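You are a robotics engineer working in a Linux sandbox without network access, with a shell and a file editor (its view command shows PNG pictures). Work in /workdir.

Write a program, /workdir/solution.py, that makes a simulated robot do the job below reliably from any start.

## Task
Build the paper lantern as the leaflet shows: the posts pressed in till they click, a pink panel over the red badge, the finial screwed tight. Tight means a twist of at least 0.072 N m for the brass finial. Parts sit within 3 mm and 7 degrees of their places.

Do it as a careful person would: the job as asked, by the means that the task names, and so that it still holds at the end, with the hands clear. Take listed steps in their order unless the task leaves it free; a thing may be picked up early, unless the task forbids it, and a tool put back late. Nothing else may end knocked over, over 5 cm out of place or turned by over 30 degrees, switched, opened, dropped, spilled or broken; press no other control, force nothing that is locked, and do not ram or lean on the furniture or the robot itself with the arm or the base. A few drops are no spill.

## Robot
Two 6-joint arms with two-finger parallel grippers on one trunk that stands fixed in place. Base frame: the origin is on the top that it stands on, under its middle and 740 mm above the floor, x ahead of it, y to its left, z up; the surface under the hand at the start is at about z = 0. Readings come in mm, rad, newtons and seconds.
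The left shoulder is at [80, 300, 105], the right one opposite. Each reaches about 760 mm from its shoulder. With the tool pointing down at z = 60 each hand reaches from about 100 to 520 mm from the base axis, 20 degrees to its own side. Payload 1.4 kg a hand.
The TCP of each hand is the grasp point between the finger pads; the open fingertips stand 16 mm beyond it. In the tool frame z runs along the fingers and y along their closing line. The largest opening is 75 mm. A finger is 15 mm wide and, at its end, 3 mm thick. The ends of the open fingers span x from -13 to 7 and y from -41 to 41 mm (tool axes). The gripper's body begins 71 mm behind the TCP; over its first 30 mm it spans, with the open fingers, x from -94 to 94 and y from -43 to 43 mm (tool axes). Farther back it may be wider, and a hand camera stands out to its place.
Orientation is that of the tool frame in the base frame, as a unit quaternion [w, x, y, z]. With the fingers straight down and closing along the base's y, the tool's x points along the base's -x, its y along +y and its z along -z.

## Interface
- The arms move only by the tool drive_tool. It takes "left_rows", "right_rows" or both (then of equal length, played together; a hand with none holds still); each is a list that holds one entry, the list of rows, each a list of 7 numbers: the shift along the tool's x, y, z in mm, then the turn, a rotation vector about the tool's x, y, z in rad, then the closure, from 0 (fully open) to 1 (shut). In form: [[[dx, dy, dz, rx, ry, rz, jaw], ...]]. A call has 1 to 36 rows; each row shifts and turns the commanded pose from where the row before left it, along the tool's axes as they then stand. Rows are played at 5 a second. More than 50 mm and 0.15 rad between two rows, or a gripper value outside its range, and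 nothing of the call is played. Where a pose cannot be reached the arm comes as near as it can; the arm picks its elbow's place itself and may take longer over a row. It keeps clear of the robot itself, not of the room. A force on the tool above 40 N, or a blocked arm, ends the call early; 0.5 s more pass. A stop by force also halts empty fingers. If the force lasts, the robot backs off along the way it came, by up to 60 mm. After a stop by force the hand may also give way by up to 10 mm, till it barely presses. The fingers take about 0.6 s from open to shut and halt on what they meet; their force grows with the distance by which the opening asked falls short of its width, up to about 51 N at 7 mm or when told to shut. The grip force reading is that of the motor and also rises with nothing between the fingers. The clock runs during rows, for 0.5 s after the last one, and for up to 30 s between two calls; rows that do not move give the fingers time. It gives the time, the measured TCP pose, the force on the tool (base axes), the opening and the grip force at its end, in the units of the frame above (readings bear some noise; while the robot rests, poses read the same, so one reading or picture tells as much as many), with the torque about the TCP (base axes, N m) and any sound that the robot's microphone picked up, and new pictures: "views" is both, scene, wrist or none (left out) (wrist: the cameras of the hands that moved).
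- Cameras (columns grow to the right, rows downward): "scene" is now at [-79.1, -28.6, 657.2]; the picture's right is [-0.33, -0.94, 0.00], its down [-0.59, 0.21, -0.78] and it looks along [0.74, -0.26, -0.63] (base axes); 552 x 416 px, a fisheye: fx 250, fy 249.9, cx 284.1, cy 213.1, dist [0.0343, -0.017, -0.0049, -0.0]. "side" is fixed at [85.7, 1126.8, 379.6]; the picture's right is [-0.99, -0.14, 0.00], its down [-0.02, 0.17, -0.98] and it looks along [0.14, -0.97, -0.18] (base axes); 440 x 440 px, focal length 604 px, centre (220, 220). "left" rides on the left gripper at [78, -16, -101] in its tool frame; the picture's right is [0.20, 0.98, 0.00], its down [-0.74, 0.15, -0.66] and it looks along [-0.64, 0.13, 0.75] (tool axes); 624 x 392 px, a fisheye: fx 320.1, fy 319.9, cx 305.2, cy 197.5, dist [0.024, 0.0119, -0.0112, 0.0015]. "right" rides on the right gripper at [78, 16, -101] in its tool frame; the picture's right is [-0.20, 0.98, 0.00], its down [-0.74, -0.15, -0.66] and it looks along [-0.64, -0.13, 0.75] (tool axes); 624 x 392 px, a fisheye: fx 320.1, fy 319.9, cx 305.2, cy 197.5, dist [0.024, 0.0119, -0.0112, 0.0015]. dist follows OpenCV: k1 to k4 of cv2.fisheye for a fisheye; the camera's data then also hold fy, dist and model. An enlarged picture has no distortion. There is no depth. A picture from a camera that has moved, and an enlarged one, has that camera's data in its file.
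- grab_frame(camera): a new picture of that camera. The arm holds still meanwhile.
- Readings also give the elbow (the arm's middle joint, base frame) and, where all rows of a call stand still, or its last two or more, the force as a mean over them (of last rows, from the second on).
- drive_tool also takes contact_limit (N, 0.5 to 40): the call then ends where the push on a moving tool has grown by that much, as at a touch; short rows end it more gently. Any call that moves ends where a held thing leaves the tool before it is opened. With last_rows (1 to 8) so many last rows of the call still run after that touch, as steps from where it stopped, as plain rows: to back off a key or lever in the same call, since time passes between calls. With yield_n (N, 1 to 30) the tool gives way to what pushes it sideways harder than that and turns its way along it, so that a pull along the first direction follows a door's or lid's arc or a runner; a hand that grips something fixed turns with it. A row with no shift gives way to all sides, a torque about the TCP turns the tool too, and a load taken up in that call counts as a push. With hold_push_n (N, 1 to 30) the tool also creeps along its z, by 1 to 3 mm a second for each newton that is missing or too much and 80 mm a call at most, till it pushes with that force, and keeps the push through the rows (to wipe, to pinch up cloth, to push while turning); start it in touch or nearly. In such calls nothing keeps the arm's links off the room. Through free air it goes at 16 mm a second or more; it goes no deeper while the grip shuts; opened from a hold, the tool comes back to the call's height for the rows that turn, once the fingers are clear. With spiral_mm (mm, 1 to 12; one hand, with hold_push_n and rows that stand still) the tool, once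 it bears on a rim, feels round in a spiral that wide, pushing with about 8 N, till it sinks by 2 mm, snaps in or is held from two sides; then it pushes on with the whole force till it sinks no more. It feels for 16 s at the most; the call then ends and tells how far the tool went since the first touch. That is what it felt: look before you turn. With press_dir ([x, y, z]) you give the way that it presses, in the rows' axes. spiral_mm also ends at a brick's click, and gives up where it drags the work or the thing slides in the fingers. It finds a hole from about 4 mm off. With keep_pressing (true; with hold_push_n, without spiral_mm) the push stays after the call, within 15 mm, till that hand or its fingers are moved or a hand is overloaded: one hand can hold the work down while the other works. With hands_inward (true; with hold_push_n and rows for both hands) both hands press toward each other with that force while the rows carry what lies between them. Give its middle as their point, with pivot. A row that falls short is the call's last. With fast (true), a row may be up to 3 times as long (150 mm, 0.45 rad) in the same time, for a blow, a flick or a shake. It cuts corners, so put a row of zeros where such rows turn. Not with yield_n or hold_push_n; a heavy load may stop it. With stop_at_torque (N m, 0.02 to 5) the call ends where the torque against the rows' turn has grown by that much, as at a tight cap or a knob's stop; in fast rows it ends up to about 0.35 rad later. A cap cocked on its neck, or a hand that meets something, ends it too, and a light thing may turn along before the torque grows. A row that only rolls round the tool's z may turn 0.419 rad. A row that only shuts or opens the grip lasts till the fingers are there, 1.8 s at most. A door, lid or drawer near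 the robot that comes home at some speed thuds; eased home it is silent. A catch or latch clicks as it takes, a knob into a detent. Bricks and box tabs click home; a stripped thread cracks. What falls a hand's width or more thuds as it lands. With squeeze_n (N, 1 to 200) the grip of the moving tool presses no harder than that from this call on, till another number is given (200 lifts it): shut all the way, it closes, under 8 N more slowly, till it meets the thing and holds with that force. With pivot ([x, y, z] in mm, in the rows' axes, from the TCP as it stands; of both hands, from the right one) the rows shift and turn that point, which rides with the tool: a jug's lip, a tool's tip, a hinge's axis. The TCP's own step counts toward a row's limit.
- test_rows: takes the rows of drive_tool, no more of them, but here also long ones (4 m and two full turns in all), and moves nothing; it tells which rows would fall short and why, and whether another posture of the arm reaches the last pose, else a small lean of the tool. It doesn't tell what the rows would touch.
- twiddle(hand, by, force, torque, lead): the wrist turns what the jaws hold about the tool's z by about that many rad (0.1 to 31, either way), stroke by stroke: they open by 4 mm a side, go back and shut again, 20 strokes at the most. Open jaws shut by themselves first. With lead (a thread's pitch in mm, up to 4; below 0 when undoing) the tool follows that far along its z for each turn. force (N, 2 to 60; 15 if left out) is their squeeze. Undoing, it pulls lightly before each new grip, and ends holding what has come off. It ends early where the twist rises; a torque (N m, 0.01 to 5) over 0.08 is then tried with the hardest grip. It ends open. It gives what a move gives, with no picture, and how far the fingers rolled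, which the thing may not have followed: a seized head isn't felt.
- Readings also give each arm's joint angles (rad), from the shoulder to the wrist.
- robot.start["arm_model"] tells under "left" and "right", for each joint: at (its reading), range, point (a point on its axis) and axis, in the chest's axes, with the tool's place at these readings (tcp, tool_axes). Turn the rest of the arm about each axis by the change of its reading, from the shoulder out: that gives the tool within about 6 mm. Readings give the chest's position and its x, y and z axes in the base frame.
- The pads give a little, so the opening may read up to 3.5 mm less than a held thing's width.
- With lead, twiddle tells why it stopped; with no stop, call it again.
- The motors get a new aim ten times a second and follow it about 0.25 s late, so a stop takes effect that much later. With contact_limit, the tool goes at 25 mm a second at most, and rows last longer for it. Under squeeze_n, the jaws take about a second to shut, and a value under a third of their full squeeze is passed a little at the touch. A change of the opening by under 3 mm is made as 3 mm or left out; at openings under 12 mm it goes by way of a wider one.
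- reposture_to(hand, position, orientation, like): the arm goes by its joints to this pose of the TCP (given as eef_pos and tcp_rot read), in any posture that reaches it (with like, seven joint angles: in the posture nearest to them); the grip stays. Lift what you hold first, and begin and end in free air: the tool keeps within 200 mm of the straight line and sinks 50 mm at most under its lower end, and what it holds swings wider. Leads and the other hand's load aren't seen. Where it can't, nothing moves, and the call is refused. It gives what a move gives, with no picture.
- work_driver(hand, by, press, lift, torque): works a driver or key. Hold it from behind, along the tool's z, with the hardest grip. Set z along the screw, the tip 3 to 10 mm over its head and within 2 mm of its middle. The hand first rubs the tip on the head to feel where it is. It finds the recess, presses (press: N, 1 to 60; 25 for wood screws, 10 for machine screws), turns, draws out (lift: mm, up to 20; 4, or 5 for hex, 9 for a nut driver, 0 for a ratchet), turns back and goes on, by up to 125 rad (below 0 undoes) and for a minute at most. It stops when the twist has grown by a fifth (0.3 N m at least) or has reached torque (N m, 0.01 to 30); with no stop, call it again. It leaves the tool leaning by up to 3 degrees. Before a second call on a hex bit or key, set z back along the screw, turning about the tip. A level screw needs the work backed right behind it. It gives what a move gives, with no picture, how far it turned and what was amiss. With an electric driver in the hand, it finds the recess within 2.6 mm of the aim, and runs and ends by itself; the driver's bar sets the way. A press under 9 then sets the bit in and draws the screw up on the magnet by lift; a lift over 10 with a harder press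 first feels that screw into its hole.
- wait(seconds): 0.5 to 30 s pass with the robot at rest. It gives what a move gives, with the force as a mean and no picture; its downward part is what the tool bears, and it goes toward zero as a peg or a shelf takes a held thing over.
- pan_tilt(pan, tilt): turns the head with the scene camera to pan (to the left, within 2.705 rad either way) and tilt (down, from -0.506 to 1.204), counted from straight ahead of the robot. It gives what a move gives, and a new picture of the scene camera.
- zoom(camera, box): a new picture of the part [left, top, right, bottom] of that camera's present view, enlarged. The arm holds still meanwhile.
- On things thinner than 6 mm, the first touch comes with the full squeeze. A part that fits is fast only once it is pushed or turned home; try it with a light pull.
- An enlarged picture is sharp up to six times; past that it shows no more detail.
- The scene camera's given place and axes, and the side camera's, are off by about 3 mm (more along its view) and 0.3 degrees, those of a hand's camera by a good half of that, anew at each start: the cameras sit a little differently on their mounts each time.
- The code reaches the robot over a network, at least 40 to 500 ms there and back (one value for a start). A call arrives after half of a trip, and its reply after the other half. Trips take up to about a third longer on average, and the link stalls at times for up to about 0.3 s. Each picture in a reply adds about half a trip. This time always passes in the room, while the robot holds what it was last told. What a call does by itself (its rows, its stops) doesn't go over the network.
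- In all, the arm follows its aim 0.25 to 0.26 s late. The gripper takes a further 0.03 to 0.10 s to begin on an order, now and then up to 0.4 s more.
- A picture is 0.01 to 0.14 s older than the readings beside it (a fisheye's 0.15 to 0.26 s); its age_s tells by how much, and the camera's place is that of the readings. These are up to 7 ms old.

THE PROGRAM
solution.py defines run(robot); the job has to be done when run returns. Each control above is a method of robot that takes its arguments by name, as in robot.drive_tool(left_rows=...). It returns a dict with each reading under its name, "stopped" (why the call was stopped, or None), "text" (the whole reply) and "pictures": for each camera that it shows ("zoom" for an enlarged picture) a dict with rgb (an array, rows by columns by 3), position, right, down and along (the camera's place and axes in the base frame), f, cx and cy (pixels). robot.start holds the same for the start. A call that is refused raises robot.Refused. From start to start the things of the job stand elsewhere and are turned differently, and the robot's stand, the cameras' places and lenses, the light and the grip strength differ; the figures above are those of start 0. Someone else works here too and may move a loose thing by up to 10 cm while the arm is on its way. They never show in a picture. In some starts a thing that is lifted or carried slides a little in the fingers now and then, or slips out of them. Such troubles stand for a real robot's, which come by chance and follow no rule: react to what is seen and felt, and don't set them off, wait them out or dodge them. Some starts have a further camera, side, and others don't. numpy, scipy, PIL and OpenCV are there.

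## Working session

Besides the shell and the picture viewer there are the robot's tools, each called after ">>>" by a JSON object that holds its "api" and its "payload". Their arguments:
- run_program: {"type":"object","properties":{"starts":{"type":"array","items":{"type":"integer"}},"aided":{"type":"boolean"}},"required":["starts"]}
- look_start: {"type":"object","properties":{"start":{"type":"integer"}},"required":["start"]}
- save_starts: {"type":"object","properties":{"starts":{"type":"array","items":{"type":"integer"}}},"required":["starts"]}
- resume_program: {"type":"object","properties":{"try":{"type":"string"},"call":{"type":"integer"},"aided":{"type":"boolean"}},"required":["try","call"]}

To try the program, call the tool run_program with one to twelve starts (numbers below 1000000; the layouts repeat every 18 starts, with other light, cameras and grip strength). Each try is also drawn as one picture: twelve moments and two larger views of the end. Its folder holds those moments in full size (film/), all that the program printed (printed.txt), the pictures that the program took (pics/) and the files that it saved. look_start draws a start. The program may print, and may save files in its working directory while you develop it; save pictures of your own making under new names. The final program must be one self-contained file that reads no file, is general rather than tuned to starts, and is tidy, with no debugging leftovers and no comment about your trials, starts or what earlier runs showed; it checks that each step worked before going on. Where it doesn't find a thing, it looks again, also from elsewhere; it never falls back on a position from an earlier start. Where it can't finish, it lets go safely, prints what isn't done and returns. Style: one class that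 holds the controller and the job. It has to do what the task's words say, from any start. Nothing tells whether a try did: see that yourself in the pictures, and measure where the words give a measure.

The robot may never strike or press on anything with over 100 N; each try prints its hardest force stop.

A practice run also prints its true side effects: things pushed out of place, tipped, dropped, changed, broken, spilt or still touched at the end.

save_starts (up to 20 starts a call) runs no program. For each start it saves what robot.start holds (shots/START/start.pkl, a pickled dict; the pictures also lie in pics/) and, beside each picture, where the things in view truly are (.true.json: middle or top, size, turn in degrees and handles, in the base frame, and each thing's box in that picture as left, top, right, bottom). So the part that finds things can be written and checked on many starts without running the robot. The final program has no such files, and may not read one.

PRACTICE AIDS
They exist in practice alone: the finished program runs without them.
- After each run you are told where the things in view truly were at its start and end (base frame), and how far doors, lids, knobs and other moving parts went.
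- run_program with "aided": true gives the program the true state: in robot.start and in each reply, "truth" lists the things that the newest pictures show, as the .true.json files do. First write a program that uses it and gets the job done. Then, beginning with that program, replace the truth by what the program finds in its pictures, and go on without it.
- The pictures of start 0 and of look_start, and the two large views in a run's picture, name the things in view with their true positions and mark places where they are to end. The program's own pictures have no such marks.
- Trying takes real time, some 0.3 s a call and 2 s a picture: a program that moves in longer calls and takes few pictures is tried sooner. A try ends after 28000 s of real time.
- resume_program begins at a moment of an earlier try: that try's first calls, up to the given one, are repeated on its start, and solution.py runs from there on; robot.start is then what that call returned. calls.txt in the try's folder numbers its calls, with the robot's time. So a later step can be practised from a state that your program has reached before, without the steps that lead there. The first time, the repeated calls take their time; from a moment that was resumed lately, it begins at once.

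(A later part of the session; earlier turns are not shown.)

```bash
cd /workdir; cat src/g_move.py src/h_plan.py src/i_hand.py
```

```text
    # ------------------------------------------------------------ keeping clear

    def obstacles(self, skip=()):
        """The table, the far side with the leaflet and crockery, the side bounds and the parts."""
        blocks = [block(2000, 2000, -500, 0), block(300, 2000, 0, 145, (832, 0)),
                  (pose((512, 0, 0), (0, 29 * DEG, 0)) @ pose((50, 0, 155)), np.array([50, 2000, 155])),
                  block(2000, 100, 0, 1500, (0, self.right_bound - 100)),
                  block(50, 50, 0, 110), (pose((0, 0, 100), (0, -12 * DEG, 0)), np.array([35, 35, 700]))]
        if self.left_bound is not None:
            blocks.append(block(1000, 300, 0, 58, (1180, self.left_bound + 300)))
        for name, part in self.parts.items():
            if name not in skip:
                T = self.where(name)
                blocks += [(T @ B, half) for B, half in self.kinds[part.kind].blocks]
        return blocks + self.racks

    def clearance(self, arm, Q, hand, blocks, other_arm=True):
        """The least free distance of the arm in each posture."""
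        middles, radii = body_balls(arm.foot.local, Q, hand)
        gaps = [(distance_to_block(middles[:, 2:], *B) - radii[2:]).min(1) for B in blocks]
        own = length(middles[:, 18:, None] - middles[:, None, :6]) - radii[18:, None] - radii[:6]
        gaps.append(own.min((1, 2)) - 10)
        if other_arm:
            other = self.other(arm)
            theirs, sizes = body_balls(other.foot.local, self.posture(other), HAND_BULK)
            between_arms = length(middles[:, :, None] - theirs[0]) - radii[:, None] - sizes
            gaps.append(between_arms.min((1, 2)) - 25)
        return np.min(gaps, 0)

    def other(self, arm):
        return self.arms['left' if arm.side == 'right' else 'right']

    def hand_with_load(self, arm):
        hand = hand_balls(arm.side, max(arm.width, 75 * (1 - arm.jaw)))
        if arm.load:
            balls = self.kinds[arm.load.kind].balls
            hand = np.r_[hand, np.c_[apply(arm.load.local, balls[:, :3]), balls[:, 3]]]
        return hand

    def room(self, arm, Q):
        return joint_room(Q - arm.offset - arm.sag * weight_torques(np.nan_to_num(Q)))

    def find_way(self, arm, goal):
        """Postures from here to the goal, joined by free straight moves of the joints."""
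        ends = np.array([self.posture(arm), goal])
        hand = self.hand_with_load(arm)
        blocks = self.obstacles([arm.load.name] if arm.load else [])
        tight = self.clearance(arm, ends, hand, blocks)
        places = tool_at(arm.foot.local, ends)[:, :3, 3]

        def free(Q):
            away = length(tool_at(arm.foot.local, Q)[:, None, :3, 3] - places)
            need = np.minimum((np.minimum(.7 * tight, tight - 1) + .15 * away).min(1), 22)
            return self.clearance(arm, Q, hand, blocks) > need

        def distance(a, b):
            return length((a - b) * [450, 400, 300, 200, 170, 100])

        def leg_is_free(a, b):
            return free(np.linspace(a, b, 3 + int(distance(a, b) / 14))).all()

        if leg_is_free(*ends):
            return [goal]
        for spread in (.12, .3, .5):
            share = np.clip(self.random.uniform(-.4, 1.4, (70, 1)), 0, 1)
            lifts = self.random.uniform(0, 1, (70, 1)) * [0, -.4, -.2, 0, 0, 0]
            stops = ends[0] + share * (goal - ends[0]) + lifts + spread * self.random.normal(size=(70, 6))
            stops = np.clip(stops, JOINT_LOW + .06 + arm.offset, JOINT_HIGH - .06 + arm.offset)
            stops = np.r_[ends, stops[free(stops)]]
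            cost = distance(stops[:, None], stops) + 60
            cost[0, 1] = cost[1, 0] = np.inf
            proven = set()
            for _ in range(120):
                before, way = dijkstra(cost, indices=1, return_predecessors=True)[1], [0]
                if before[0] < 0:
                    break
                while way[-1] != 1:
                    way.append(before[way[-1]])
                for leg in zip(way, way[1:]):
                    if leg not in proven and not leg_is_free(*stops[list(leg)]):
                        cost[leg] = cost[leg[::-1]] = np.inf
                        break
                    proven.add(leg)
                else:
                    return list(stops[way[1:]])
        raise Setback(f'no free way for the {arm.side} arm')

    # ------------------------------------------------------------ moving

    def play(self, arm, aims, rest=1, **options):
        """Plays commanded poses, one a row, and then rests for some rows."""
        aims = [arm.aim, *aims]
        aims += aims[-1:] * rest
        for i in range(0, len(aims) - 1, 36):
            batch = aims[i:i + 37]
            rows = [[*map(float, gap(a, b)), float(arm.jaw)] for a, b in zip(batch, batch[1:])]
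            reply = self.take(self.robot.drive_tool(**{arm.side + '_rows': [rows]}, **options))
            arm.aim = batch[-1]
            if reply['stopped']:
                arm.aim = tool_at(ARM_FOOT[arm.side], arm.q)
                arm.way = np.zeros(6)
                raise Setback(f'the {arm.side} arm was stopped: {reply["stopped"]}')
        return reply

    def follow(self, arm, Q, rest=1, push=0., **options):
        """Moves through true postures, one a row, leading each joint by its friction and play."""
        commands, last = [], self.posture(arm)
        for q in Q:
            arm.way = np.where(abs(q - last) > 4e-4, np.sign(q - last), arm.way)
            commands.append(q + (JOINT_LAG + JOINT_PLAY) * arm.way)
            last = q
        commands = np.array(commands) - self.misreading(arm, np.asarray(Q)) + arm.trim + push
        commands = np.clip(commands, JOINT_LOW, JOINT_HIGH)
        aims = []
        for T in tool_at(ARM_FOOT[arm.side], commands):
            last = aims[-1] if aims else arm.aim
            step = gap(last, T)
            count = int(max(length(step[:3]) / 46, length(step[3:]) / .14)) + 1
            aims += [between(last, T, k / count) for k in range(1, count)] + [T]
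        reply = self.play(arm, aims, rest, **options)
        arm.missed = Q[-1] - self.posture(arm)
        return reply

    def travel(self, arm, goal):
        """Goes to a true posture by a free way."""
        last, stops = self.posture(arm), self.find_way(arm, goal)
        for stop in stops:
            poses = tool_at(arm.foot.local, np.linspace(last, stop, 11))
            steps = np.array([gap(a, b) for a, b in zip(poses, poses[1:])])
            rows = 3 + int(12 * max(length(steps[:, :3]).max() / 40, length(steps[:, 3:]).max() / .125))
            share = np.linspace(0, 1, rows + 1)[1:, None]
            share -= np.sin(2 * np.pi * share) / (2 * np.pi) * .25
            arm.trim = arm.trim * .6
            self.follow(arm, last + share * (stop - last), rest=int(stop is stops[-1]))
            last = stop

    def line_to(self, arm, T, step):
        """The true postures along the straight way to a tool pose, a step apart."""
        here = self.where(arm.side)
        away = gap(here, T)
        count = 1 + int(max(length(away[:3]), 120 * length(away[3:])) / step)
        Q = joints_for(arm.foot.local, np.array([between(here, T, (k + 1) / count)
                                                 for k in range(count)]))
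        if self.room(arm, Q).min() < -.01:
            raise Setback(f'the {arm.side} arm cannot reach')
        return Q

    def reach(self, arm, T):
        return self.line_to(arm, T, 1e4)[0]

    def glide(self, arm, T, step=8, **options):
        return self.follow(arm, self.line_to(arm, T, step), **options)

    def settle(self, arm, goal, within, point=(0, 0, 0), tries=5):
        """Works the joints' friction off till this point of the tool is where the goal has it."""
        T = tool_at(arm.foot.local, goal)
        for _ in range(tries):
            here = self.where(arm.side)
            off = length((apply(here, point) - apply(T, point)) * [1, 1, .4])
            if off < within and length(gap(here, T)[3:]) < .012 * within:
                return
            arm.trim = np.clip(arm.trim + .5 * arm.missed, -.04, .04)
            self.follow(arm, [goal])

    def set_jaws(self, arm, opening, **options):
        arm.jaw = 1 - opening / 75
        return self.play(arm, [], rest=2, **options)

    # ------------------------------------------------------------ choosing grips

    def grips(self, kind, tilts=None):
        """Ways to hold an upright part: the tool's pose in its frame, where to let go, a cost."""
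        hold, corners = HOLDS[kind], np.concatenate(self.kinds[kind].shape.solids)
        best, least, most = tilts or hold.tilts
        grips = []
        for rank, (height, x, z, let_go) in enumerate(hold.spots):
            for tilt in range(least, most + 1, 4):
                G = raised(height) @ tool_turn(0, tilt * DEG) @ pose((-x, 0, -z))
                if apply(inv(G), corners)[:, 2].min() > -63:
                    cost = (best - tilt) * .3 if tilt < best else tilt - best
                    grips += [(turn @ G, let_go, cost + 7 * rank) for turn in turns(hold.sides)]
        return grips

    def eased(self, arm, T, foot, most):
        """Postures for tool poses, leant outward round a part's foot as little as the wrist needs.

        Also returns by how much they lean.
        """
        outward = spin(2, np.arctan2(*(foot - arm.foot.local[:3, 3])[1::-1]))
        outward[:3, 3] = foot
        leans = np.linspace(0, most, 1 + int(np.ceil(most / (.75 * DEG))))
        Q = joints_for(arm.foot.local, outward @ spin(1, -leans) @ inv(outward) @ T[..., None, :, :])
        best = (np.minimum(self.room(arm, Q), .045) - .02 * leans).argmax(-1)
        return np.take_along_axis(Q, best[..., None, None], -2)[..., 0, :], leans[best]

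    def strain(self, arm, Q):
        """A cost for postures near a joint limit or far out, where the arm is softest."""
        room = self.room(arm, Q)
        Q = np.nan_to_num(Q)
        strain = (150 * np.maximum(.12 - room, 0) + 25 * np.maximum(1.3 - Q[..., 2], 0) ** 2
                  + 10 * np.maximum(Q[..., 1], 0) ** 2 + 5 * Q[..., 4] ** 2 + Q[..., 5] ** 2)
        return np.where(room > .03, strain, np.inf)

    def plan(self, part, seat, sides=ARM_FOOT, tilts=None):
        """The best arm, grip and turn of the seat for putting a part on this seat (a world pose)."""
        hold, seat_turns = HOLDS[part.kind], turns(self.kinds[part.kind].ways)
        G, let_go, cost = (np.array(v) for v in zip(*self.grips(part.kind, tilts)))
        T, back = self.where(part.name), raised(-hold.back)
        picks = np.stack([T @ G @ back, T @ G, raised(hold.lift) @ T @ G], 1)
        seats = seat @ seat_turns @ G[:, None]
        loose = seats.copy()
        loose[..., 2, 3] += let_go[:, None]
        heights = [hold.entry + HOVER] + [height for height, _ in hold.leeway[1:-1]]
        options = []
        for side in sides:
            arm = self.arms[side]
            Qa = joints_for(arm.foot.local, picks)
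            down, leans = zip(*(self.eased(arm, raised(h) @ seats, seat[:3, 3] + h * UP,
                                           np.interp(h, *zip(*hold.leeway)) * DEG) for h in heights))
            Qb = np.stack([*down, joints_for(arm.foot.local, loose),
                           joints_for(arm.foot.local, loose @ back)], 2)
            strain = self.strain(arm, Qb).max(2) + leans[0] / DEG
            strain[strain > np.sort(strain, 1)[:, 1:2]] = np.inf
            total = (cost + self.strain(arm, Qa).max(1))[:, None] + 1.5 * strain
            options += [(total[g, k], side, g, k, Qa[g], Qb[g, k])
                        for g, k in zip(*np.nonzero(np.isfinite(total)))]
        blocks = self.obstacles([part.name])
        best = None
        for total, side, g, k, Qa, Qb in sorted(options, key=lambda option: option[0])[:200]:
            if best and total > best.cost:
                break
            arm = self.arms[side]
            free = self.clearance(arm, np.r_[Qa, Qb], hand_balls(side, hold.opening), blocks, False).min()
            total += 3 * max(hold.free + 6 - free, 0)
            if free > hold.free and not (best and best.cost < total):
                best = Record(cost=total, arm=arm, grip=G[g], turn=seat_turns[k], let_go=let_go[g])
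        return best
    # ------------------------------------------------------------ places for the arms

    def viewpoints(self, arm, point, near, far, margin):
        """Free postures from which the hand's camera sees the point over its fingers."""
        Q = self.random.uniform([-.7, -.6, .8, .5, -.7, -1.6], [.7, 1.1, 2.4, 1.45, .7, 1.6], (15000, 6))
        Q[:, 0] += np.arctan2(*(point - arm.foot.local[:3, 3])[1::-1])
        C = tool_at(arm.foot.local, Q) @ arm.mount
        seen = np.einsum('nij,ni->nj', C[:, :3, :3], point - C[:, :3, 3])
        Q = Q[(length(seen) > near) & (length(seen) < far) & (unit(seen) @ unit(np.array([0, -.25, 1])) > .97)
              & (C[:, 2, 3] - point[2] > .65 * length(seen)) & (self.room(arm, Q) > .05)]
        if len(Q):
            Q = Q[self.clearance(arm, Q, self.hand_with_load(arm), self.obstacles()) > margin]
        return Q

    def park(self, arm, points, worth=1., berth=0):
        """Puts an arm where it hides the least of these points from the head, and keeps off them."""
        outward = 1 if arm.side == 'left' else -1
        Q = np.array([self.posture(arm)] + [
            (outward * swing, *rest, 0, 0) for swing in np.arange(-.9, 1.6, .15)
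            for rest in ((-.6, 1.9, 1.2), (-.2, 1.6, 1.3), (.15, 1.2, 1.3))])
        free = self.clearance(arm, Q, self.hand_with_load(arm), self.obstacles())
        middles, radii = body_balls(arm.foot.local, Q, HAND_BULK)
        eye, worth = self.head[:3, 3], worth * np.ones(len(points))
        cost = np.array([behind_balls(points - eye, balls - eye, radii + 25) @ worth
                         for balls in middles]) / worth.sum() * 100
        cost += 1e3 * (free < min(free[0], 12)) + 5 * np.maximum(25 - free, 0) + 1.5 * length(Q - Q[0]) + 3 * (np.arange(len(Q)) > 0)
        if berth:
            nearest = (length(middles[:, 2:, None] - points) - radii[2:, None]).min((1, 2))
            cost += .5 * np.maximum(berth - nearest, 0)
        if cost.argmin():
            self.travel(arm, Q[cost.argmin()])

    def make_way(self, arm, *names):
        """Parks the other arm clear of this one's work between the named parts."""
        places = np.array([self.middle(name) for name in names])
        path = np.linspace(places[0], places[-1], 5)
        self.park(self.other(arm), np.concatenate([path + (60 * a, 60 * b, z) for a, b in CORNERS
                                                   for z in (0, 150)]), berth=200)

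    def look(self, camera, names, radius=0):
        """Takes a picture and measures the named parts in it; tells for each if it is there."""
        picture = self.snap(camera, self.middle(names[0]), radius)
        return [self.measure(picture, name) for name in names]

    def calibrate(self, arm, views=4):
        """Learns an arm's errors by looking at the base from several postures."""
        seen = []
        arm.jaw = 0
        for _ in range(2 * views):
            Q = self.viewpoints(arm, self.middle('base'), 190, 330, 25 if seen else 45)
            if not len(Q):
                continue
            merit = -length(Q - self.posture(arm))
            if seen:
                merit = .3 * merit + length((Q[:, None] - seen) * [2, 1.5, 1.5, 1.5, 1.5, .8]).min(1)
            self.travel(arm, Q[merit.argmax()])
            picture = self.snap(arm.side)
            if self.measure(picture, 'base', least=.62, tries=12):
                seen.append(self.posture(arm))
                self.read_badge(picture)
                for name in self.parts:
                    if name != 'base' and self.parts[name].kind in ('post', 'frame', 'roof', 'light'):
                        self.measure(picture, name, least=.7, tries=1)
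            if len(seen) == views:
                arm.calibrated = True
                return
        raise Setback(f'the {arm.side} camera does not find the base')
```

```bash
cd /workdir; cat src/j_place.py src/k_find.py src/m_job.py
```

```text
    # ------------------------------------------------------------ picking and placing

    def pick(self, part, arm, grip):
        hold = HOLDS[part.kind]
        back = raised(-hold.back)
        arm.jaw = 1 - hold.opening / 75
        self.travel(arm, self.reach(arm, self.where(part.name) @ grip @ back))
        self.doubt(part, [1, 1, .3, .005, .005, .01], pose(part.local[:3, 3]))
        if not self.look(arm.side, [part.name])[0]:
            raise Setback(f'the {part.name} is not where it was')
        self.settle(arm, self.reach(arm, self.where(part.name) @ grip @ back), 4)
        self.glide(arm, self.where(part.name) @ grip)
        self.look(arm.side, [part.name])
        self.settle(arm, self.reach(arm, self.where(part.name) @ grip), 1.3)
        off = gap(grip, inv(self.where(part.name)) @ self.where(arm.side))
        self.set_jaws(arm, 0, squeeze_n=hold.squeeze)
        if abs(arm.width - hold.width) > 4:
            raise Setback(f'the {part.name} is not in the fingers')
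        arm.load, part.buried = part, -20
        self.attach(part, arm.side, inv(grip @ nudge(off * [1, 0, 1, 0, 1, 0])),
                    [1.2, .4, 1.2, .015, .04, .015], np.eye(4))
        self.glide(arm, raised(hold.lift) @ self.where(arm.side), step=5)

    def seat_of(self, part):
        return self.where('base') @ part.seat

    def height(self, part):
        return gap(self.seat_of(part), self.where(part.name))[2]

    def over_seat(self, arm, height):
        """The true posture that has the held part at this height over its seat."""
        seat = self.seat_of(arm.load) @ pose((*arm.aside, height))
        q = self.eased(arm, seat @ inv(arm.load.local), seat[:3, 3], 16 * DEG)[0]
        if self.room(arm, q) < -.01:
            raise Setback(f'the {arm.side} arm cannot reach')
        return q

    def lower(self, arm, height, step=3, **options):
        """Moves the held part up or down over its seat."""
        here = self.height(arm.load)
        heights = np.linspace(here, height, 2 + int(abs(height - here) / step))[1:]
        self.follow(arm, [self.over_seat(arm, h) for h in heights], **options)

    def sight_load(self, arm):
        """Measures the held part and the lantern with the hand's and the head's camera."""
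        part = arm.load
        built = [p.name for p in self.parts.values() if p.parent == 'base' and p.kind in ('post', 'frame')]
        point = (self.middle(part.name) + self.seat_of(part)[:3, 3]) / 2
        found = False
        for picture in (self.snap(arm.side), self.snap('scene', point, 125)):
            for name in ['base'] + built:
                self.measure(picture, name, tries=2)
            found = self.measure(picture, part.name) or found
        return found

    def bear_down(self, arm, force, rest=2):
        """Bears down on the held part where it belongs."""
        q = self.over_seat(arm, 0)
        twists = joint_twists(arm.foot.local, q)
        foot = self.seat_of(arm.load)[:3, 3]
        torques = -force * 1e-3 * (twists[:3] + np.cross(twists[3:].T, foot).T)[2]
        self.follow(arm, [q], rest, push=torques / JOINT_STIFFNESS)

    def line_up(self, arm, height, within):
        """Comes down to this height over the seat till the part is in line, so that the joints
        already run the way they will when it enters."""
        for _ in range(5):
            self.follow(arm, [self.over_seat(arm, height + h) for h in (7, 7, 4.5, 2, 0)])
            off = gap(self.seat_of(arm.load), self.where(arm.load.name))[:3] - [*arm.aside, height]
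            if length(off * [1, 1, .3]) < within:
                return
            arm.trim = np.clip(arm.trim + .6 * arm.missed, -.04, .04)

    def enter(self, arm):
        """Brings the held part into its opening, feeling a little to the sides if it is stopped."""
        part, hold = arm.load, HOLDS[arm.load.kind]
        arm.aside = np.zeros(2)
        self.travel(arm, self.over_seat(arm, hold.entry + HOVER + 3))
        for aside in FEELING:
            self.doubt(part, [1, .1, 1, .004, .03, .004])
            self.sight_load(arm)
            arm.aside = hold.within * np.array(aside)
            self.line_up(arm, hold.entry + 4, hold.within * .8)
            self.lower(arm, max(hold.entry - 11, 0))
            if self.height(part) < max(hold.entry - 6, hold.entry / 2):
                return
            self.lower(arm, hold.entry + HOVER)
        raise Setback(f'the {part.name} does not go in')

    def place(self, part, arm, let_go):
        hold = HOLDS[part.kind]
        self.heard = ''
        self.enter(arm)
        for height in np.linspace(self.height(part), let_go, 2 + int(self.height(part) / 36))[1:]:
            self.lower(arm, height, step=5)
            if self.height(part) > height + 6:
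                raise Setback(f'the {part.name} sticks')
        if part.kind == 'post':
            for force in (8, 13, 18, 24, 30, 36):
                if 'snap' not in self.heard:
                    self.bear_down(arm, force)
            self.bear_down(arm, 0)
        elif hold.press:
            self.bear_down(arm, hold.press)
            self.bear_down(arm, 0)
        self.set_jaws(arm, hold.opening)
        arm.load = None
        self.attach(part, 'base', part.seat, [.7, .7, 2, .01, .01, .015])
        self.glide(arm, self.where(arm.side) @ raised(-hold.back))
        self.look(arm.side, ['base', part.name])
    # ------------------------------------------------------------ finding the parts

    def patches(self, picture, kind):
        """The places on the table where a patch of a part's colour and size shows, with a merit."""
        step, look, hides = 3, LOOKS[kind], self.hider(picture['node'], kind)
        grid = np.stack(np.meshgrid(np.arange(0, 600., step), np.arange(-800, 750., step),
                                    look.height), -1)[:, :, 0]
        points = apply(inv(self.where(picture['node'])), grid)
        mask = tinted(picture, project(picture, points), look.tints) & (points[..., 2] > 0)
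        mask[mask] = ~hides(points[mask])
        near, wide = (cv2.GaussianBlur(mask.astype(np.float32), (0, 0), look.radius * k / step)
                      for k in (.6, 1.4))
        merit = near - .7 * wide
        peaks = (merit == cv2.dilate(merit, np.ones((15, 15)))) & (merit > .05) & (grid[..., 0] < 535)
        if self.left_bound is not None:
            peaks &= grid[..., 1] < self.left_bound
        return zip(merit[peaks], grid[peaks] * [1, 1, 0])

    def fit_loose(self, picture, kind, place):
        """The best fit of a loose part near this place; its merit counts edges and colour."""
        look, shape = LOOKS[kind], self.kinds[kind].shape
        C, hides = self.where(picture['node']), self.hider(picture['node'], kind)
        view, trials = suited(picture, kind), []
        for stance in look.stances:
            T = inv(C) @ pose(place) @ stance
            axes = adjoint(inv(stance) @ pose(stance[:3, 3]))
            reach = picture['f'] * (6 + .7 * look.radius) / length(T[:3, 3])
            T, merit = slide_onto_edges(view, shape, T, axes[:, :2] @ axes[:, :2].T, hides, reach)
            trials.append((merit, T, axes @ np.diag(look.doubt ** 2) @ axes.T))
        trials.sort(key=lambda trial: -trial[0])
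        fits = [fit_outline(view, shape, T, spread, hides, 1) for _, T, spread in trials[:5]]
        fits = [fit for fit in fits if fit and fit.shown > 50]
        for fit in fits:
            rim, outward = fit.line.pixels[fit.line.rim], fit.line.normal[fit.line.rim]
            inside, outside = (tinted(picture, rim + way * outward, look.tints) for way in (-4, 4))
            colour = (inside.sum() - outside.sum()) / max(len(rim), 1)
            fit.merit += .4 * min(colour, .6) if kind != 'kit' else .15
            fit.share = fit.line.size.sum() / outline(view, shape, fit.T, lambda points: np.zeros(len(points), bool)).size.sum()
            fit.T = C @ fit.T
        return max(fits, key=lambda fit: fit.merit, default=None)

    def confirm(self, picture, kind, place):
        """Fits a loose part near this place, closely; if it is there, it joins the estimate."""
        fit = self.fit_loose(picture, kind, place)
        shape, faint = self.kinds[kind].shape, self.kinds[kind].faint
        if not fit or fit.merit < .7 - faint:
            return False
        if picture['node'] == 'scene':
            middle = apply(fit.T, shape.middle)
            picture = self.snap('scene', middle, 1.15 * length(shape.half) + 35)
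            fit = self.fit_loose(picture, kind, place if kind == 'kit' else middle * [1, 1, 0])
        if not fit or fit.merit < .84 - faint or fit.share < .6:
            return False
        T, look = fit.T, LOOKS[kind]
        if kind == 'base' and 'base' in self.nodes:
            T = T @ spin(2, np.round((heading(self.where('base')) - heading(T)) / (np.pi / 2)) * np.pi / 2)
        self.add_part(kind, kind, T, np.r_[8, 8, look.doubt[2:]])
        if not self.measure(picture, kind) or (kind == 'kit' and not self.unpack_kit(picture)):
            self.parts.pop(kind, None)
            return False
        if kind == 'base':
            self.read_badge(picture)
        if kind == 'roof':
            if lean(T) < .03 and abs(T[2, 3] - BOARD) < 4:
                self.rests_on(kind, BOARD)
            self.spare = self.where(kind)[:3, 3]
            self.right_bound = min(self.right_bound, T[1, 3] - 290)
        self.right_bound = min(self.right_bound, T[1, 3] - 120)
        return True

    def unpack_kit(self, picture):
        """Takes the posts and panels of their board as parts, if the panels' colours show."""
        kit, C = self.where('kit'), self.where(picture['node'])
        sorts = []
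        for x in RACK_PLACES:
            rim = apply(inv(C) @ kit, [(x + 2, 112 + y, z) for y in (-32, 32) for z in range(92, 114, 3)])
            pink, green = (tinted(picture, project(picture, rim), [tint]).sum() for tint in (PINK, GREEN))
            sorts.append('pink panel' if pink > green else 'green panel' if green > pink else None)
        if not sorts.count('pink panel') == sorts.count('green panel') == 2:
            return False
        del self.parts['kit']
        self.left_bound = kit[1, 3] + 200
        self.racks = [(kit @ T, half) for T, half in
                      [block(150, 120, 0, 8, (0, 72)), block(142, 14, 0, 24)]
                      + [block(11, 34, 0, 27, (x, 112)) for x in RACK_PLACES]]
        for k, (x, sort) in enumerate(zip(RACK_PLACES, sorts), 1):
            post = self.add_part(f'post {k}', 'post', pose((x, 0, 12)), [.7, .7, .5, .01, .01, .02], 'kit')
            post.buried = 26
            panel = self.add_part(f'{sort} {k}', 'panel', pose((x, 112, 8), (0, 0, -np.pi / 2)),
                                  [.8, 1.5, .5, .01, .04, .02], 'kit')
            panel.buried, panel.sort = 29, sort
        return True

    def read_badge(self, picture):
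        """Turns the base's frame so that its badge is on the -y side, once the badge shows."""
        if self.badge_seen:
            return
        base = self.parts['base']
        spots = [(x, -56.5, z) for x in range(-15, 16, 5) for z in (12, 15, 18)]
        for turn in turns(4):
            T = inv(self.where(picture['node'])) @ base.local @ turn
            facing = inv(T)[1, 3] < -80
            if facing and tinted(picture, project(picture, apply(T, spots)), [RED]).mean() > .4:
                A = adjoint(inv(turn))
                base.local, self.badge_seen = base.local @ turn, True
                self.covariance[base.states] = A @ self.covariance[base.states]
                self.covariance[:, base.states] = self.covariance[:, base.states] @ A.T
                return

    def search_pictures(self, pictures, kinds):
        """Looks for the kinds in the pictures. Returns the missing ones and doubtful places."""
        missing, doubtful = [], []
        for kind in kinds:
            found = sorted(((merit, k, place) for k, picture in enumerate(pictures)
                            for merit, place in self.patches(self.recall(picture), kind)),
                           key=lambda patch: -patch[0])
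            if not any(self.confirm(self.recall(pictures[k]), kind, place) for _, k, place in found[:5]):
                missing.append(kind)
                doubtful += [(place, LOOKS[kind].radius + 50) for _, _, place in found[:1]]
        return missing, doubtful

    def find(self, kinds, near=None):
        """Looks for loose parts over the table, round after round with the arms elsewhere."""
        table = np.array([(x, y, 20.) for x in range(70, 520, 30) for y in range(-690, 620, 30)])
        worth = np.ones(len(table)) if near is None else .02 + (length(table - near) < 150)
        for round_ in range(7):
            if self.left_bound is not None:
                worth *= table[:, 1] < self.left_bound
            for arm in self.arms.values():
                self.park(arm, table, worth)
            shown = ~self.hider('scene', None)(apply(inv(self.where('scene')), table))
            pictures = []
            for y in (-500, -180, 150, 450):
                tile = shown & (abs(table[:, 1] - y) < 180)
                if worth[tile].sum() > .1 * worth[shown].sum():
                    pictures.append(self.snap('scene', np.array([290., y, 30]), 270))
                    worth[tile] *= .15
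            kinds, doubtful = self.search_pictures(pictures, kinds)
            if kinds and round_ > 1 and 'base' in self.parts:
                spot = table[np.argmax(worth + worth.max() * self.random.uniform(0, .3, len(worth)))]
                worth[length(table - spot) < 120] *= .15
                kinds = self.search_pictures(self.peer_at(spot), kinds)[0]
            if not kinds:
                return
            worth /= worth.mean()
            for place, radius in doubtful:
                worth += 3 * (length(table - place) < radius)
        raise Setback('cannot find the ' + ', the '.join(kinds))

    def peer_at(self, point):
        """Pictures of a place from the hand that is nearer to it."""
        arm = self.arms['left' if point[1] > 0 else 'right']
        Q = self.viewpoints(arm, point, 200, 400, 50)
        if arm.load or not len(Q):
            return []
        arm.jaw = 0
        self.travel(arm, Q[length(Q - self.posture(arm)).argmin()])
        return [self.snap(arm.side)]

    def survey(self):
        """Lifts the hands over whatever may stand on the table, and finds the parts."""
        self.racks = [block(200, 2000, 0, 142, (350, 0))]
        for arm in self.arms.values():
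            self.follow(arm, self.posture(arm) - np.linspace(0, .3, 5)[1:, None] * [0, 1, 0, 0, 0, 0], 0)
        self.find(list(LOOKS))

    # ------------------------------------------------------------ the job

    def open_seats(self, sort):
        taken = [part.seat[:3, 3] for part in self.parts.values() if part.parent == 'base']
        return [seat for seat in dict(STEPS)[sort]
                if not any(length(seat[:3, 3] - place) < 1 for place in taken)]

    def choose(self, sort):
        """The open seat that is hardest to reach, with the best part and plan for it."""
        loose = [part for part in self.parts.values() if part.sort == sort and part.parent != 'base']
        choices = []
        for seat in self.open_seats(sort):
            plans = [(self.plan(part, self.where('base') @ seat), part) for part in loose]
            plans = [(plan, part, seat @ plan.turn) for plan, part in plans if plan]
            if plans:
                choices.append(min(plans, key=lambda choice: choice[0].cost))
        if not choices:
            raise Setback(f'no arm can put a {sort} in its place')
        return max(choices, key=lambda choice: choice[0].cost)

    def fit_next(self, sort):
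        plan, part, seat = self.choose(sort)
        arm = plan.arm
        self.make_way(arm, part.name, 'base')
        if not arm.calibrated:
            self.calibrate(arm)
            return
        self.pick(part, arm, plan.grip)
        part.seat = seat
        self.place(part, arm, plan.let_go)
```

```bash
cd /workdir; cat src/l_finial.py devlib.py ex7.py ex9.py; cat tmp/ed.py
```

```text
    # ------------------------------------------------------------ the finial

    def plan_stand_up(self, part):
        """An arm, a grip on the lying finial and a pose over the spare place, most upright.

        If it cannot be set upright, it is laid there with its knob toward the arm.
        """
        hold, T = HOLDS[part.kind], self.where(part.name)
        back, up = raised(-hold.back), raised(hold.lift)
        G = np.array([raised(9) @ tool_turn(flip * np.pi, (-1) ** flip * tilt * DEG) @ raised(-8)
                      for tilt in range(44, 130, 4) for flip in (0, 1)])
        tips = np.repeat([0, 10, 20, 30, 90], 24)
        P = (pose(self.spare + 2.5 * UP) @ np.tile(turns(24), (5, 1, 1))
             @ pose((12, 0, 0)) @ spin(1, tips * DEG) @ pose((-12, 0, 0)))
        slants = np.array([0, -7, 7, -14, 14])
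        rolls = spin(2, np.arctan2(-T[2, 1], -T[2, 0]) + slants * DEG)
        picks = T @ rolls @ G[:, None] @ raised(0)
        picks[..., 2, 3] += abs(slants) * .3
        puts = P @ G[:, None]
        blocks, best = self.obstacles([part.name]), None

        def costs(arm, T, floor):
            Q = joints_for(arm.foot.local, np.stack([T, T @ back, up @ T], 1))
            cost, hand = self.strain(arm, Q).max(1), hand_balls(arm.side, 34)
            for k in np.argsort(cost)[:min(40, np.isfinite(cost).sum())]:
                bulk, tips = (self.clearance(arm, Q[k], balls, blocks + [ground(floor)], False).min()
                              for balls in (hand[:36], hand))
                yield (cost[k] + 3 * max(12 - bulk, 0) if bulk > 4 and tips > -1.5 else np.inf), k

        for arm in self.arms.values():
            toward = P[:, :2, 2] @ unit(arm.foot.local[:2, 3] - self.spare[:2])
            awkward = .5 * tips + (tips == 90) * (90 - 30 * toward)
            for g in range(len(G)):
                take, r = min(((cost + 1.5 * abs(slants[r]), r) for cost, r
                               in costs(arm, picks[g], self.foot_of(part))), default=(np.inf, 0))
                if take < (best.cost if best else np.inf):
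                    total, k = min(((take + cost + awkward[k], k) for cost, k
                                    in costs(arm, puts[g], self.spare)), default=(np.inf, 0))
                    if total < (best.cost if best else np.inf):
                        best = Record(cost=total, arm=arm, grip=inv(T) @ picks[g, r],
                                      goal=P[k] @ inv(rolls[r]))
        return best

    def foot_of(self, part):
        """The lowest point of a part."""
        corners = apply(self.where(part.name), np.concatenate(self.kinds[part.kind].shape.solids))
        return corners[corners[:, 2].argmin()]

    def stand_up(self, part):
        plan, hold = self.plan_stand_up(part), HOLDS[part.kind]
        if not plan:
            raise Setback(f'no arm can take the {part.name}')
        arm = plan.arm
        self.make_way(arm, part.name, 'base')
        if not arm.calibrated:
            self.calibrate(arm)
            return
        self.pick(part, arm, plan.grip)
        T = plan.goal @ inv(part.local)
        self.travel(arm, self.reach(arm, raised(hold.lift) @ T))
        self.glide(arm, T, step=4)
        self.settle(arm, self.reach(arm, T), 2)
        self.set_jaws(arm, hold.opening + 10)
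        arm.load = None
        del self.parts[part.name]
        self.glide(arm, self.where(arm.side) @ raised(-hold.back))
        if not self.confirm(self.snap(arm.side), part.kind, self.spare * [1, 1, 0]):
            self.find([part.kind], self.spare)
        T = self.where(part.name)
        if lean(T) < .2 and length(T[:3, 3] - self.spare) < 40:
            self.rests_on(part.name, self.spare[2])

    def on_rod(self, height):
        return apply(self.where('frame'), (0, 0, 62 - ROD_TOP + height))

    def round_rod(self, strokes, headings, height):
        """The postures that hold the finial at this height of the rod from these headings."""
        level, x, z, _ = HOLDS['finial'].spots[0]
        return joints_for(strokes.arm.foot.local, pose(self.on_rod(height + level))
                          @ tool_turn(np.asarray(headings), strokes.tilt * DEG) @ pose((-x, 0, -z)))

    def plan_strokes(self):
        """Arms and tilts of the tool, best first, with the headings they sweep clockwise."""
        blocks, plans = self.obstacles(['finial', 'roof', 'frame']), []
        for arm in self.arms.values():
            outward = np.arctan2(*(self.on_rod(0) - arm.foot.local[:3, 3])[1::-1])
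            headings = outward + np.arange(60, -61, -5) * DEG
            for tilt in range(16, 49, 4):
                plan = Record(arm=arm, tilt=tilt)
                Q = self.round_rod(plan, headings, ROD_TOP + HOVER)
                easy = self.room(arm, Q) > .045
                if easy.any():
                    easy[easy] = self.clearance(arm, Q[easy], hand_balls(arm.side, 40), blocks, False) > 8
                if easy.sum() > 8:
                    plan.cost = 300 / easy.sum() + .5 * tilt + .5 * self.strain(arm, Q[easy]).mean()
                    plan.headings = np.linspace(*headings[easy][[0, -1]], 2 + int(easy.sum() * .6))
                    plans.append(plan)
        return sorted(plans, key=lambda plan: plan.cost)

    def sight_finial(self, arm):
        """Measures the lantern and, closely, the finial on it."""
        self.doubt(self.parts['base'], [.3, .3, 0, 0, 0, .005])
        self.doubt(self.parts['roof'], [.5, .5, 0, 0, 0, .01])
        self.look('scene', ['roof', 'base', 'frame'], 140)
        return self.look(arm.side, ['finial', 'roof'], 45)[0]

    def set_on_rod(self, arm, strokes):
        """Sets the held finial on the rod, and knows it by the height that it sinks to."""
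        part, grip = arm.load, inv(arm.load.local)
        turn = strokes.headings[0] - heading(self.where('base')) - np.arctan2(grip[1, 2], grip[0, 2])
        part.seat = pose(apply(inv(self.where('base')), self.on_rod(0)), (0, 0, turn))
        arm.aside = 5.5 * unit(grip[:2, 1])
        self.travel(arm, self.over_seat(arm, ROD_TOP + HOVER + 5))
        self.doubt(part, [1, .1, 1, .004, .03, .004])
        for aside in [arm.aside] + FEELING:
            if not self.sight_finial(arm):
                raise Setback('the finial has moved in the fingers')
            arm.aside = np.array(aside, float)
            self.line_up(arm, ROD_TOP + 4, .7 + .2 * length(arm.aside))
            self.lower(arm, 1)
            self.look(arm.side, ['roof', 'finial'])
            if length(arm.aside) > 5:
                self.rests_on('finial', 62, 'frame', level=1)
            elif self.height(part) < ROD_TOP - 1.1:
                return
            self.lower(arm, ROD_TOP + HOVER)
        raise Setback('the finial does not go on the rod')

    def stroke(self, strokes, height):
        """Turns the gripped finial by one stroke and lets go. Tells if it ran freely."""
        arm = strokes.arm
        try:
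            self.follow(arm, self.round_rod(strokes, strokes.headings, height - 2), stop_at_torque=.09)
            return True
        except Setback:
            return False
        finally:
            self.set_jaws(arm, 33)

    def grip_on_rod(self, strokes, start, height, squeeze):
        """Swings the open hand round the finial to a heading and grips it there."""
        arm = strokes.arm
        now = start + wrap(np.arctan2(*self.where(arm.side)[1::-1, 2]) - start)
        Q = self.round_rod(strokes, np.linspace(now, start, 2 + int(abs(start - now) / .13)), height + .5)
        self.follow(arm, Q)
        self.settle(arm, Q[-1], 1.3)
        if squeeze:
            self.set_jaws(arm, 0, squeeze_n=squeeze)
            if abs(arm.width - HOLDS['finial'].width) > 3:
                raise Setback('the finial is not in the fingers')

    def twist_at(self, strokes, heading, height):
        """Turns to this heading; returns the torque that the hand then reads round the rod."""
        arm = strokes.arm
        reply = self.follow(arm, self.round_rod(strokes, [heading], height), rest=2)
        lever = (self.where(arm.side)[:3, 3] - self.on_rod(0)) / 1000
        return reply[arm.side + '_wrist_torque'][2] + np.cross(lever, arm.force)[2]

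    def tighten(self, strokes, height):
        """Turns in small steps till the twist, less that of the empty hand, is well over the mark."""
        start, *headings = strokes.headings.mean() + np.arange(12, -13, -3) * DEG
        self.grip_on_rod(strokes, start, height, 0)
        idle = np.mean([self.twist_at(strokes, heading, height) for heading in headings[:6]][1:])
        for squeeze in (20, 28):
            self.grip_on_rod(strokes, start, height, squeeze)
            twists = [0]
            for heading in headings:
                twists.append(self.twist_at(strokes, heading, height - 3) - idle)
                if min(twists[-2:]) > 1.5 * TIGHT:
                    break
            self.set_jaws(strokes.arm, 33)
            if min(twists[-2:]) > 1.5 * TIGHT or max(twists) < TIGHT:
                return max(twists) > TIGHT
        return False

    def screw_down(self, strokes):
        """Works the finial down the rod from the open hand that stands round it, till it is tight."""
        arm, part = strokes.arm, self.parts['finial']
        fall = PITCH * abs(strokes.headings[0] - strokes.headings[-1]) / (2 * np.pi)
        for count in range(int(1.6 * ROD_TOP / fall)):
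            if count % 4 == 0:
                self.doubt(part, [.3, .3, .7, .005, .005, 0])
                if self.sight_finial(arm) is False:
                    raise Setback('the finial is not on the rod')
            height = max(self.height(part), 0)
            self.grip_on_rod(strokes, strokes.headings[0], height, 18)
            if self.stroke(strokes, height) and self.height(part) > -.6:
                part.local = part.local @ raised(-fall)
            elif height < 2 and self.tighten(strokes, 0):
                part.local[2, 3] = part.seat[2, 3]
                return
        raise Setback('the finial does not get tight')

    def fit_finial(self):
        part = self.parts['finial']
        if lean(self.where('finial')) > .5:
            return self.stand_up(part)
        for strokes in self.plan_strokes():
            plan = self.plan(part, pose(self.on_rod(0)), [strokes.arm.side], [strokes.tilt] * 3)
            if plan:
                break
        else:
            raise Setback('no arm can put the finial on the rod')
        arm = plan.arm
        self.make_way(arm, part.name, 'base')
        if not arm.calibrated:
            return self.calibrate(arm)
        self.pick(part, arm, plan.grip)
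        self.set_on_rod(arm, strokes)
        height = self.height(part)
        self.stroke(strokes, height - 1)
        arm.load = None
        self.attach(part, 'base', part.seat @ raised(height), [.3, .3, .5, .01, .01, .02])
        self.screw_down(strokes)
        self.glide(arm, self.where(arm.side) @ raised(-50))
        self.tight = True
import pickle,glob,json,time,traceback,os
np.set_printoptions(precision=2,suppress=True,linewidth=200)
NAMES={'lantern base':'base','lantern panel':'panel','battery tea light':'light','top frame':'frame','lantern roof':'roof','lantern post':'post','brass finial':'finial'}
LOGF=open('log.txt','w')
def say(*a):print(*a,file=LOGF,flush=True)
def vals(a):return ' '.join('%.1f'%v for v in a)
def g6(d):return vals(d[:3])+' | '+vals(d[3:]/DEG)
class Proxy:
    def __init__(s,robot,calls=0):s.r=robot;s.start=robot.start;s.Refused=robot.Refused;s.calls=calls;s.log=[];s.clock=0;s.truth=[];s.pics=0
    def __getattr__(s,n):
        f=getattr(s.r,n)
        def g(**k):
            r=f(**k);s.calls+=1;s.clock=r.get('clock',s.clock);s.last=r;s.pics+=len(r.get('pictures',{}))
            if r.get('truth'):s.truth=r['truth']
            s.log.append((s.calls,n,k,{a:b for a,b in r.items() if a not in('pictures','truth')}))
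            extra=[l for l in r['text'].split('\n') if any(w in l.lower() for w in('sound','heard','stop','click','thud','crack','short','microph'))]
            if extra:say('   #%d'%s.calls,n,extra)
            return r
        return g
class Dev(LanternBuilder):
    def tag(s):return '#%d t%.0f'%(s.robot.calls,s.robot.clock)
    def measure(s,picture,name,*a,**k):
        before=s.relation(picture['node'],name)[0];global LASTFIT;LASTFIT=None;t0=time.process_time()
        r=super().measure(picture,name,*a,**k);f=LASTFIT
        if f:
            say('  ',s.tag(),'see',picture['node'],name,r,'sc %.2f sh %d su %.0f'%(f.score,f.shown,f.surprise),'d',g6(gap(before,s.relation(picture['node'],name)[0])),'cpu %.2f'%(time.process_time()-t0))
            if 'draw' not in picture:picture['draw']=(255*(picture['rgb']/255.)**.7).astype(np.uint8)
            for u in f.line.pixels[::2]:cv2.circle(picture['draw'],tuple(np.round(u).astype(int)),0,(0,255,0) if r else (255,0,0),-1)
            cv2.imwrite('fit_%03d%s.jpg'%(s.robot.calls,picture['node'][0]),picture['draw'][...,::-1],[1,92])
        return r
    def follow(s,arm,Q,*a,**k):
        r=super().follow(arm,Q,*a,**k)
        say('  ',s.tag(),arm.side[0],'move',len(Q),'at',vals(s.where(arm.side)[:3,3]),'qerr',vals((s.posture(arm)-Q[-1])*1e3),'way',arm.way.astype(int),'trim',vals(arm.trim*1e3),'off',vals(s.where(arm.side)[:3,3]-tool_at(arm.foot.local,Q[-1])[:3,3]),'F',vals(arm.force),'w',arm.width)
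        return r
    def lower(s,arm,*a,**k):
        super().lower(arm,*a,**k);s.note('   lower',a,'rel',g6(gap(s.seat_of(arm.load),s.where(arm.load.name))))
    def line_up(s,arm,*a,**k):
        super().line_up(arm,*a,**k);s.note('   lined',arm.aside,'rel',g6(gap(s.seat_of(arm.load),s.where(arm.load.name))))
    def sight_finial(s,arm):
        r=super().sight_finial(arm);s.note('   sighted',r,'rel',g6(gap(s.seat_of(s.parts['finial']),s.where('finial'))));s.versus('finial');return r
    def stroke(s,st,h):
        r=super().stroke(st,h);s.note('   STROKE',r,'h %.2f'%h);return r
    def twist_at(s,st,hd,h):
        r=super().twist_at(st,hd,h);s.note('   TWIST %.3f'%r,'w',st.arm.width);return r
    def rests_on(s,name,*a,**k):
        before=s.where(name);super().rests_on(name,*a,**k);s.note('   rests',name,a,g6(gap(before,s.where(name))))
    def sight_load(s,arm):
        r=super().sight_load(arm);s.note('   sighted',r,'rel',g6(gap(s.seat_of(arm.load),s.where(arm.load.name))));s.versus(arm.load.name);return r
    def pick(s,part,arm,grip,*a,**k):
        s.note('=== pick',part.name,arm.side,'tilt %.0f'%(np.arccos(-grip[2,2])/DEG),'z %.0f'%grip[2,3]);return super().pick(part,arm,grip,*a,**k)
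    def place(s,part,arm,*a,**k):
        s.note('=== place',part.name);super().place(part,arm,*a,**k)
        s.note('placed',part.name,g6(gap(part.seat,part.local)));s.versus(part.name);s.checkpoint(part.name.replace(' ',''))
    def note(s,*a):say(s.tag(),*a)
    def versus(s,name):
        k=s.parts[name].kind;m=s.middle(name);c=[t for t in s.robot.truth if NAMES.get(t['name'])==k]
        if c:
            t=min(c,key=lambda t:length(t['centre']-m));say('   truth',name,t['centre'],t['yaw'],t['tilt'],'est',vals(m),'%.1f %.1f'%(heading(s.where(name))/DEG,lean(s.where(name))/DEG))
    def checkpoint(s,tag):
        r=s.robot;s.robot=None;pickle.dump((r.calls,s.__dict__),open('ck_%s.pkl'%tag,'wb'));s.robot=r;s.note('checkpoint',tag,'call',r.calls)
    def fit_loose(s,picture,kind,place):
        f=super().fit_loose(picture,kind,place)
        s.note('   loose',kind,picture['node'],'f%d'%picture['f'],vals(place),f and 'merit %.2f score %.2f share %.2f at %s lean %.0f'%(f.merit,f.score,f.share,vals(f.T[:3,3]),lean(f.T)/DEG));return f
_fo=fit_outline
def fit_outline(*a,**k):
    global LASTFIT
    LASTFIT=_fo(*a,**k);return LASTFIT
def begin(robot,ck=None):
    if not ck:return Dev(Proxy(robot))
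    calls,d=pickle.load(open(ck,'rb'));b=Dev.__new__(Dev);b.__dict__.update(d);b.robot=Proxy(robot,calls);b.kinds=make_kinds()
    b.__dict__.setdefault('tight',False)
    if 'close-up' not in b.nodes:b.add_node('close-up',None,np.eye(4),np.zeros(6))
    for a in b.arms.values():a.__dict__.setdefault('aside',np.zeros(2))
    return b
def guarded(b,f):
    t0=time.time()
    try:f(b)
    except Exception:say(traceback.format_exc());print(traceback.format_exc()[-400:])
    pickle.dump(b.robot.log,open('log.pkl','wb'));b.checkpoint('end');print('calls',b.robot.calls,'pics',b.robot.pics,'clock',b.robot.clock,'real %.0f'%(time.time()-t0))
def job(b):
    if 'base' not in b.parts:
        b.survey();b.checkpoint('survey')
    for sort,_ in STEPS:
        while b.open_seats(sort):
            b.fit_next(sort)
def run(robot):guarded(begin(robot),job)
def job(b):
    b.rests_on('finial',8)
    while not b.tight:b.fit_finial()
    b.look('right',['finial']);b.versus('finial')
def run(robot):guarded(begin(robot,'/workdir/runs/015_start1/ck_upright.pkl'),job)
def sub(p,a,b):
    p='/workdir/'+p;s=open(p).read();assert s.count(a)==1,(p,s.count(a),a);open(p,'w').write(s.replace(a,b))
def cut(p,a,b,new):
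    """replace from marker a up to (not including) marker b (None = end)"""
    p='/workdir/'+p;s=open(p).read();i=s.index(a);j=s.index(b,i) if b else len(s);open(p,'w').write(s[:i]+new+s[j:])
```

```bash
cd /workdir; ls runs; ls runs/020_start1 | grep -v fit_; grep -rhoE "stopped[^']*" runs/*/log.txt | sort | uniq -c | sort -rn | head -20; grep -E "TWIST|STROKE|sighted|heard" runs/020_start1/log.txt | tail -60
```

```text
002_start0
003_start0
004_start0
005_start1
006_start1
007_start1
007_start3
007_start6
008_start1
009_start0
010_start0
011_start18
011_start19
011_start21
011_start22
011_start23
011_start24
011_start26
011_start27
011_start28
011_start33
012_start23
012_start24
012_start35
013_start1
014_start1
015_start1
016_start1
017_start1
018_start1
019_start1
020_start1
calls.txt
ck_end.pkl
film
film.png
log.pkl
log.txt
pics
printed.txt
solution.py
      1 stopped: {reply["stopped"]}
      1 stopped: stopped in row 4 (right hand): the held thing left the tool; the commanded pose is now the measured one
      1 stopped in row 4 (right hand): the held thing left the tool; the commanded pose is now the measured one
      1 stopped in row 3 (right hand): the torque grew by the amount asked; the commanded pose is now the measured one
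#348 t577    sighted True rel -0.7 4.6 20.5 | 0.4 0.3 0.2
#356 t586    sighted True rel 0.1 6.8 14.9 | 0.2 -0.0 0.0
#367 t600    sighted True rel -0.6 0.6 12.6 | -0.1 0.0 0.3
#375 t610    sighted True rel 0.2 0.6 14.6 | -0.2 -0.1 0.1
#380 t620    STROKE True h 4.60
#383 t620    sighted True rel 0.9 -0.3 5.3 | 0.1 0.3 0.0
#387 t634    STROKE True h 5.33
#391 t647    STROKE True h 5.04
#395 t661    STROKE True h 4.75
#399 t676    STROKE True h 4.46
#402 t676    sighted True rel 0.6 -1.0 4.2 | 0.2 0.3 0.0
#406 t690    STROKE True h 4.20
#411 t705    STROKE True h 3.91
#415 t717    STROKE True h 3.61
#421 t731    STROKE True h 3.32
#424 t731    sighted True rel 0.6 -0.7 2.9 | 0.2 0.3 -0.0
#428 t746    STROKE True h 2.90
#432 t759    STROKE True h 2.60
#436 t772    STROKE True h 2.31
#440 t784    STROKE True h 2.02
#443 t784    sighted True rel 0.7 -1.0 1.7 | 0.2 0.3 0.0
#447 t799    STROKE True h 1.69
#451 t808    STROKE False h 1.40
#455 t813    TWIST 0.075 w 32.8
#456 t814    TWIST 0.093 w 32.8
#457 t816    TWIST 0.085 w 32.8
#458 t817    TWIST 0.037 w 32.8
#459 t818    TWIST 0.066 w 32.8
#460 t820    TWIST 0.067 w 32.8
#464 t826    TWIST 0.126 w 23.2
#465 t828    TWIST 0.122 w 23.2
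#466 t830    TWIST 0.079 w 23.2
#467 t832    TWIST 0.112 w 23.2
#468 t834    TWIST 0.090 w 23.2
#469 t836    TWIST 0.035 w 23.2
#470 t837    TWIST 0.041 w 23.2
#471 t839    TWIST 0.115 w 23.2
#476 t853    STROKE True h 1.40
#480 t867    STROKE True h 1.11
#483 t867    sighted True rel 0.5 -1.4 0.7 | 0.3 0.2 0.0
#487 t883    STROKE True h 0.75
#491 t896    STROKE True h 0.46
#495 t909    STROKE True h 0.17
#499 t921    STROKE True h 0.00
#502 t921    sighted True rel 0.6 -1.8 -0.7 | 0.4 0.2 0.0
#506 t935    STROKE True h 0.00
#508 t940    TWIST 0.033 w 33.4
#509 t941    TWIST 0.063 w 33.4
#510 t942    TWIST 0.073 w 33.4
#511 t943    TWIST 0.032 w 33.4
#512 t945    TWIST 0.061 w 33.4
#513 t946    TWIST 0.071 w 33.4
#516 t951    TWIST 0.162 w 22.8
#517 t952    TWIST 0.127 w 22.8
#518 t954    TWIST 0.140 w 22.8
#519 t955    TWIST 0.126 w 22.8
#520 t956    TWIST 0.157 w 22.8
#521 t958    TWIST 0.197 w 22.8
#522 t959    TWIST 0.258 w 22.8
```

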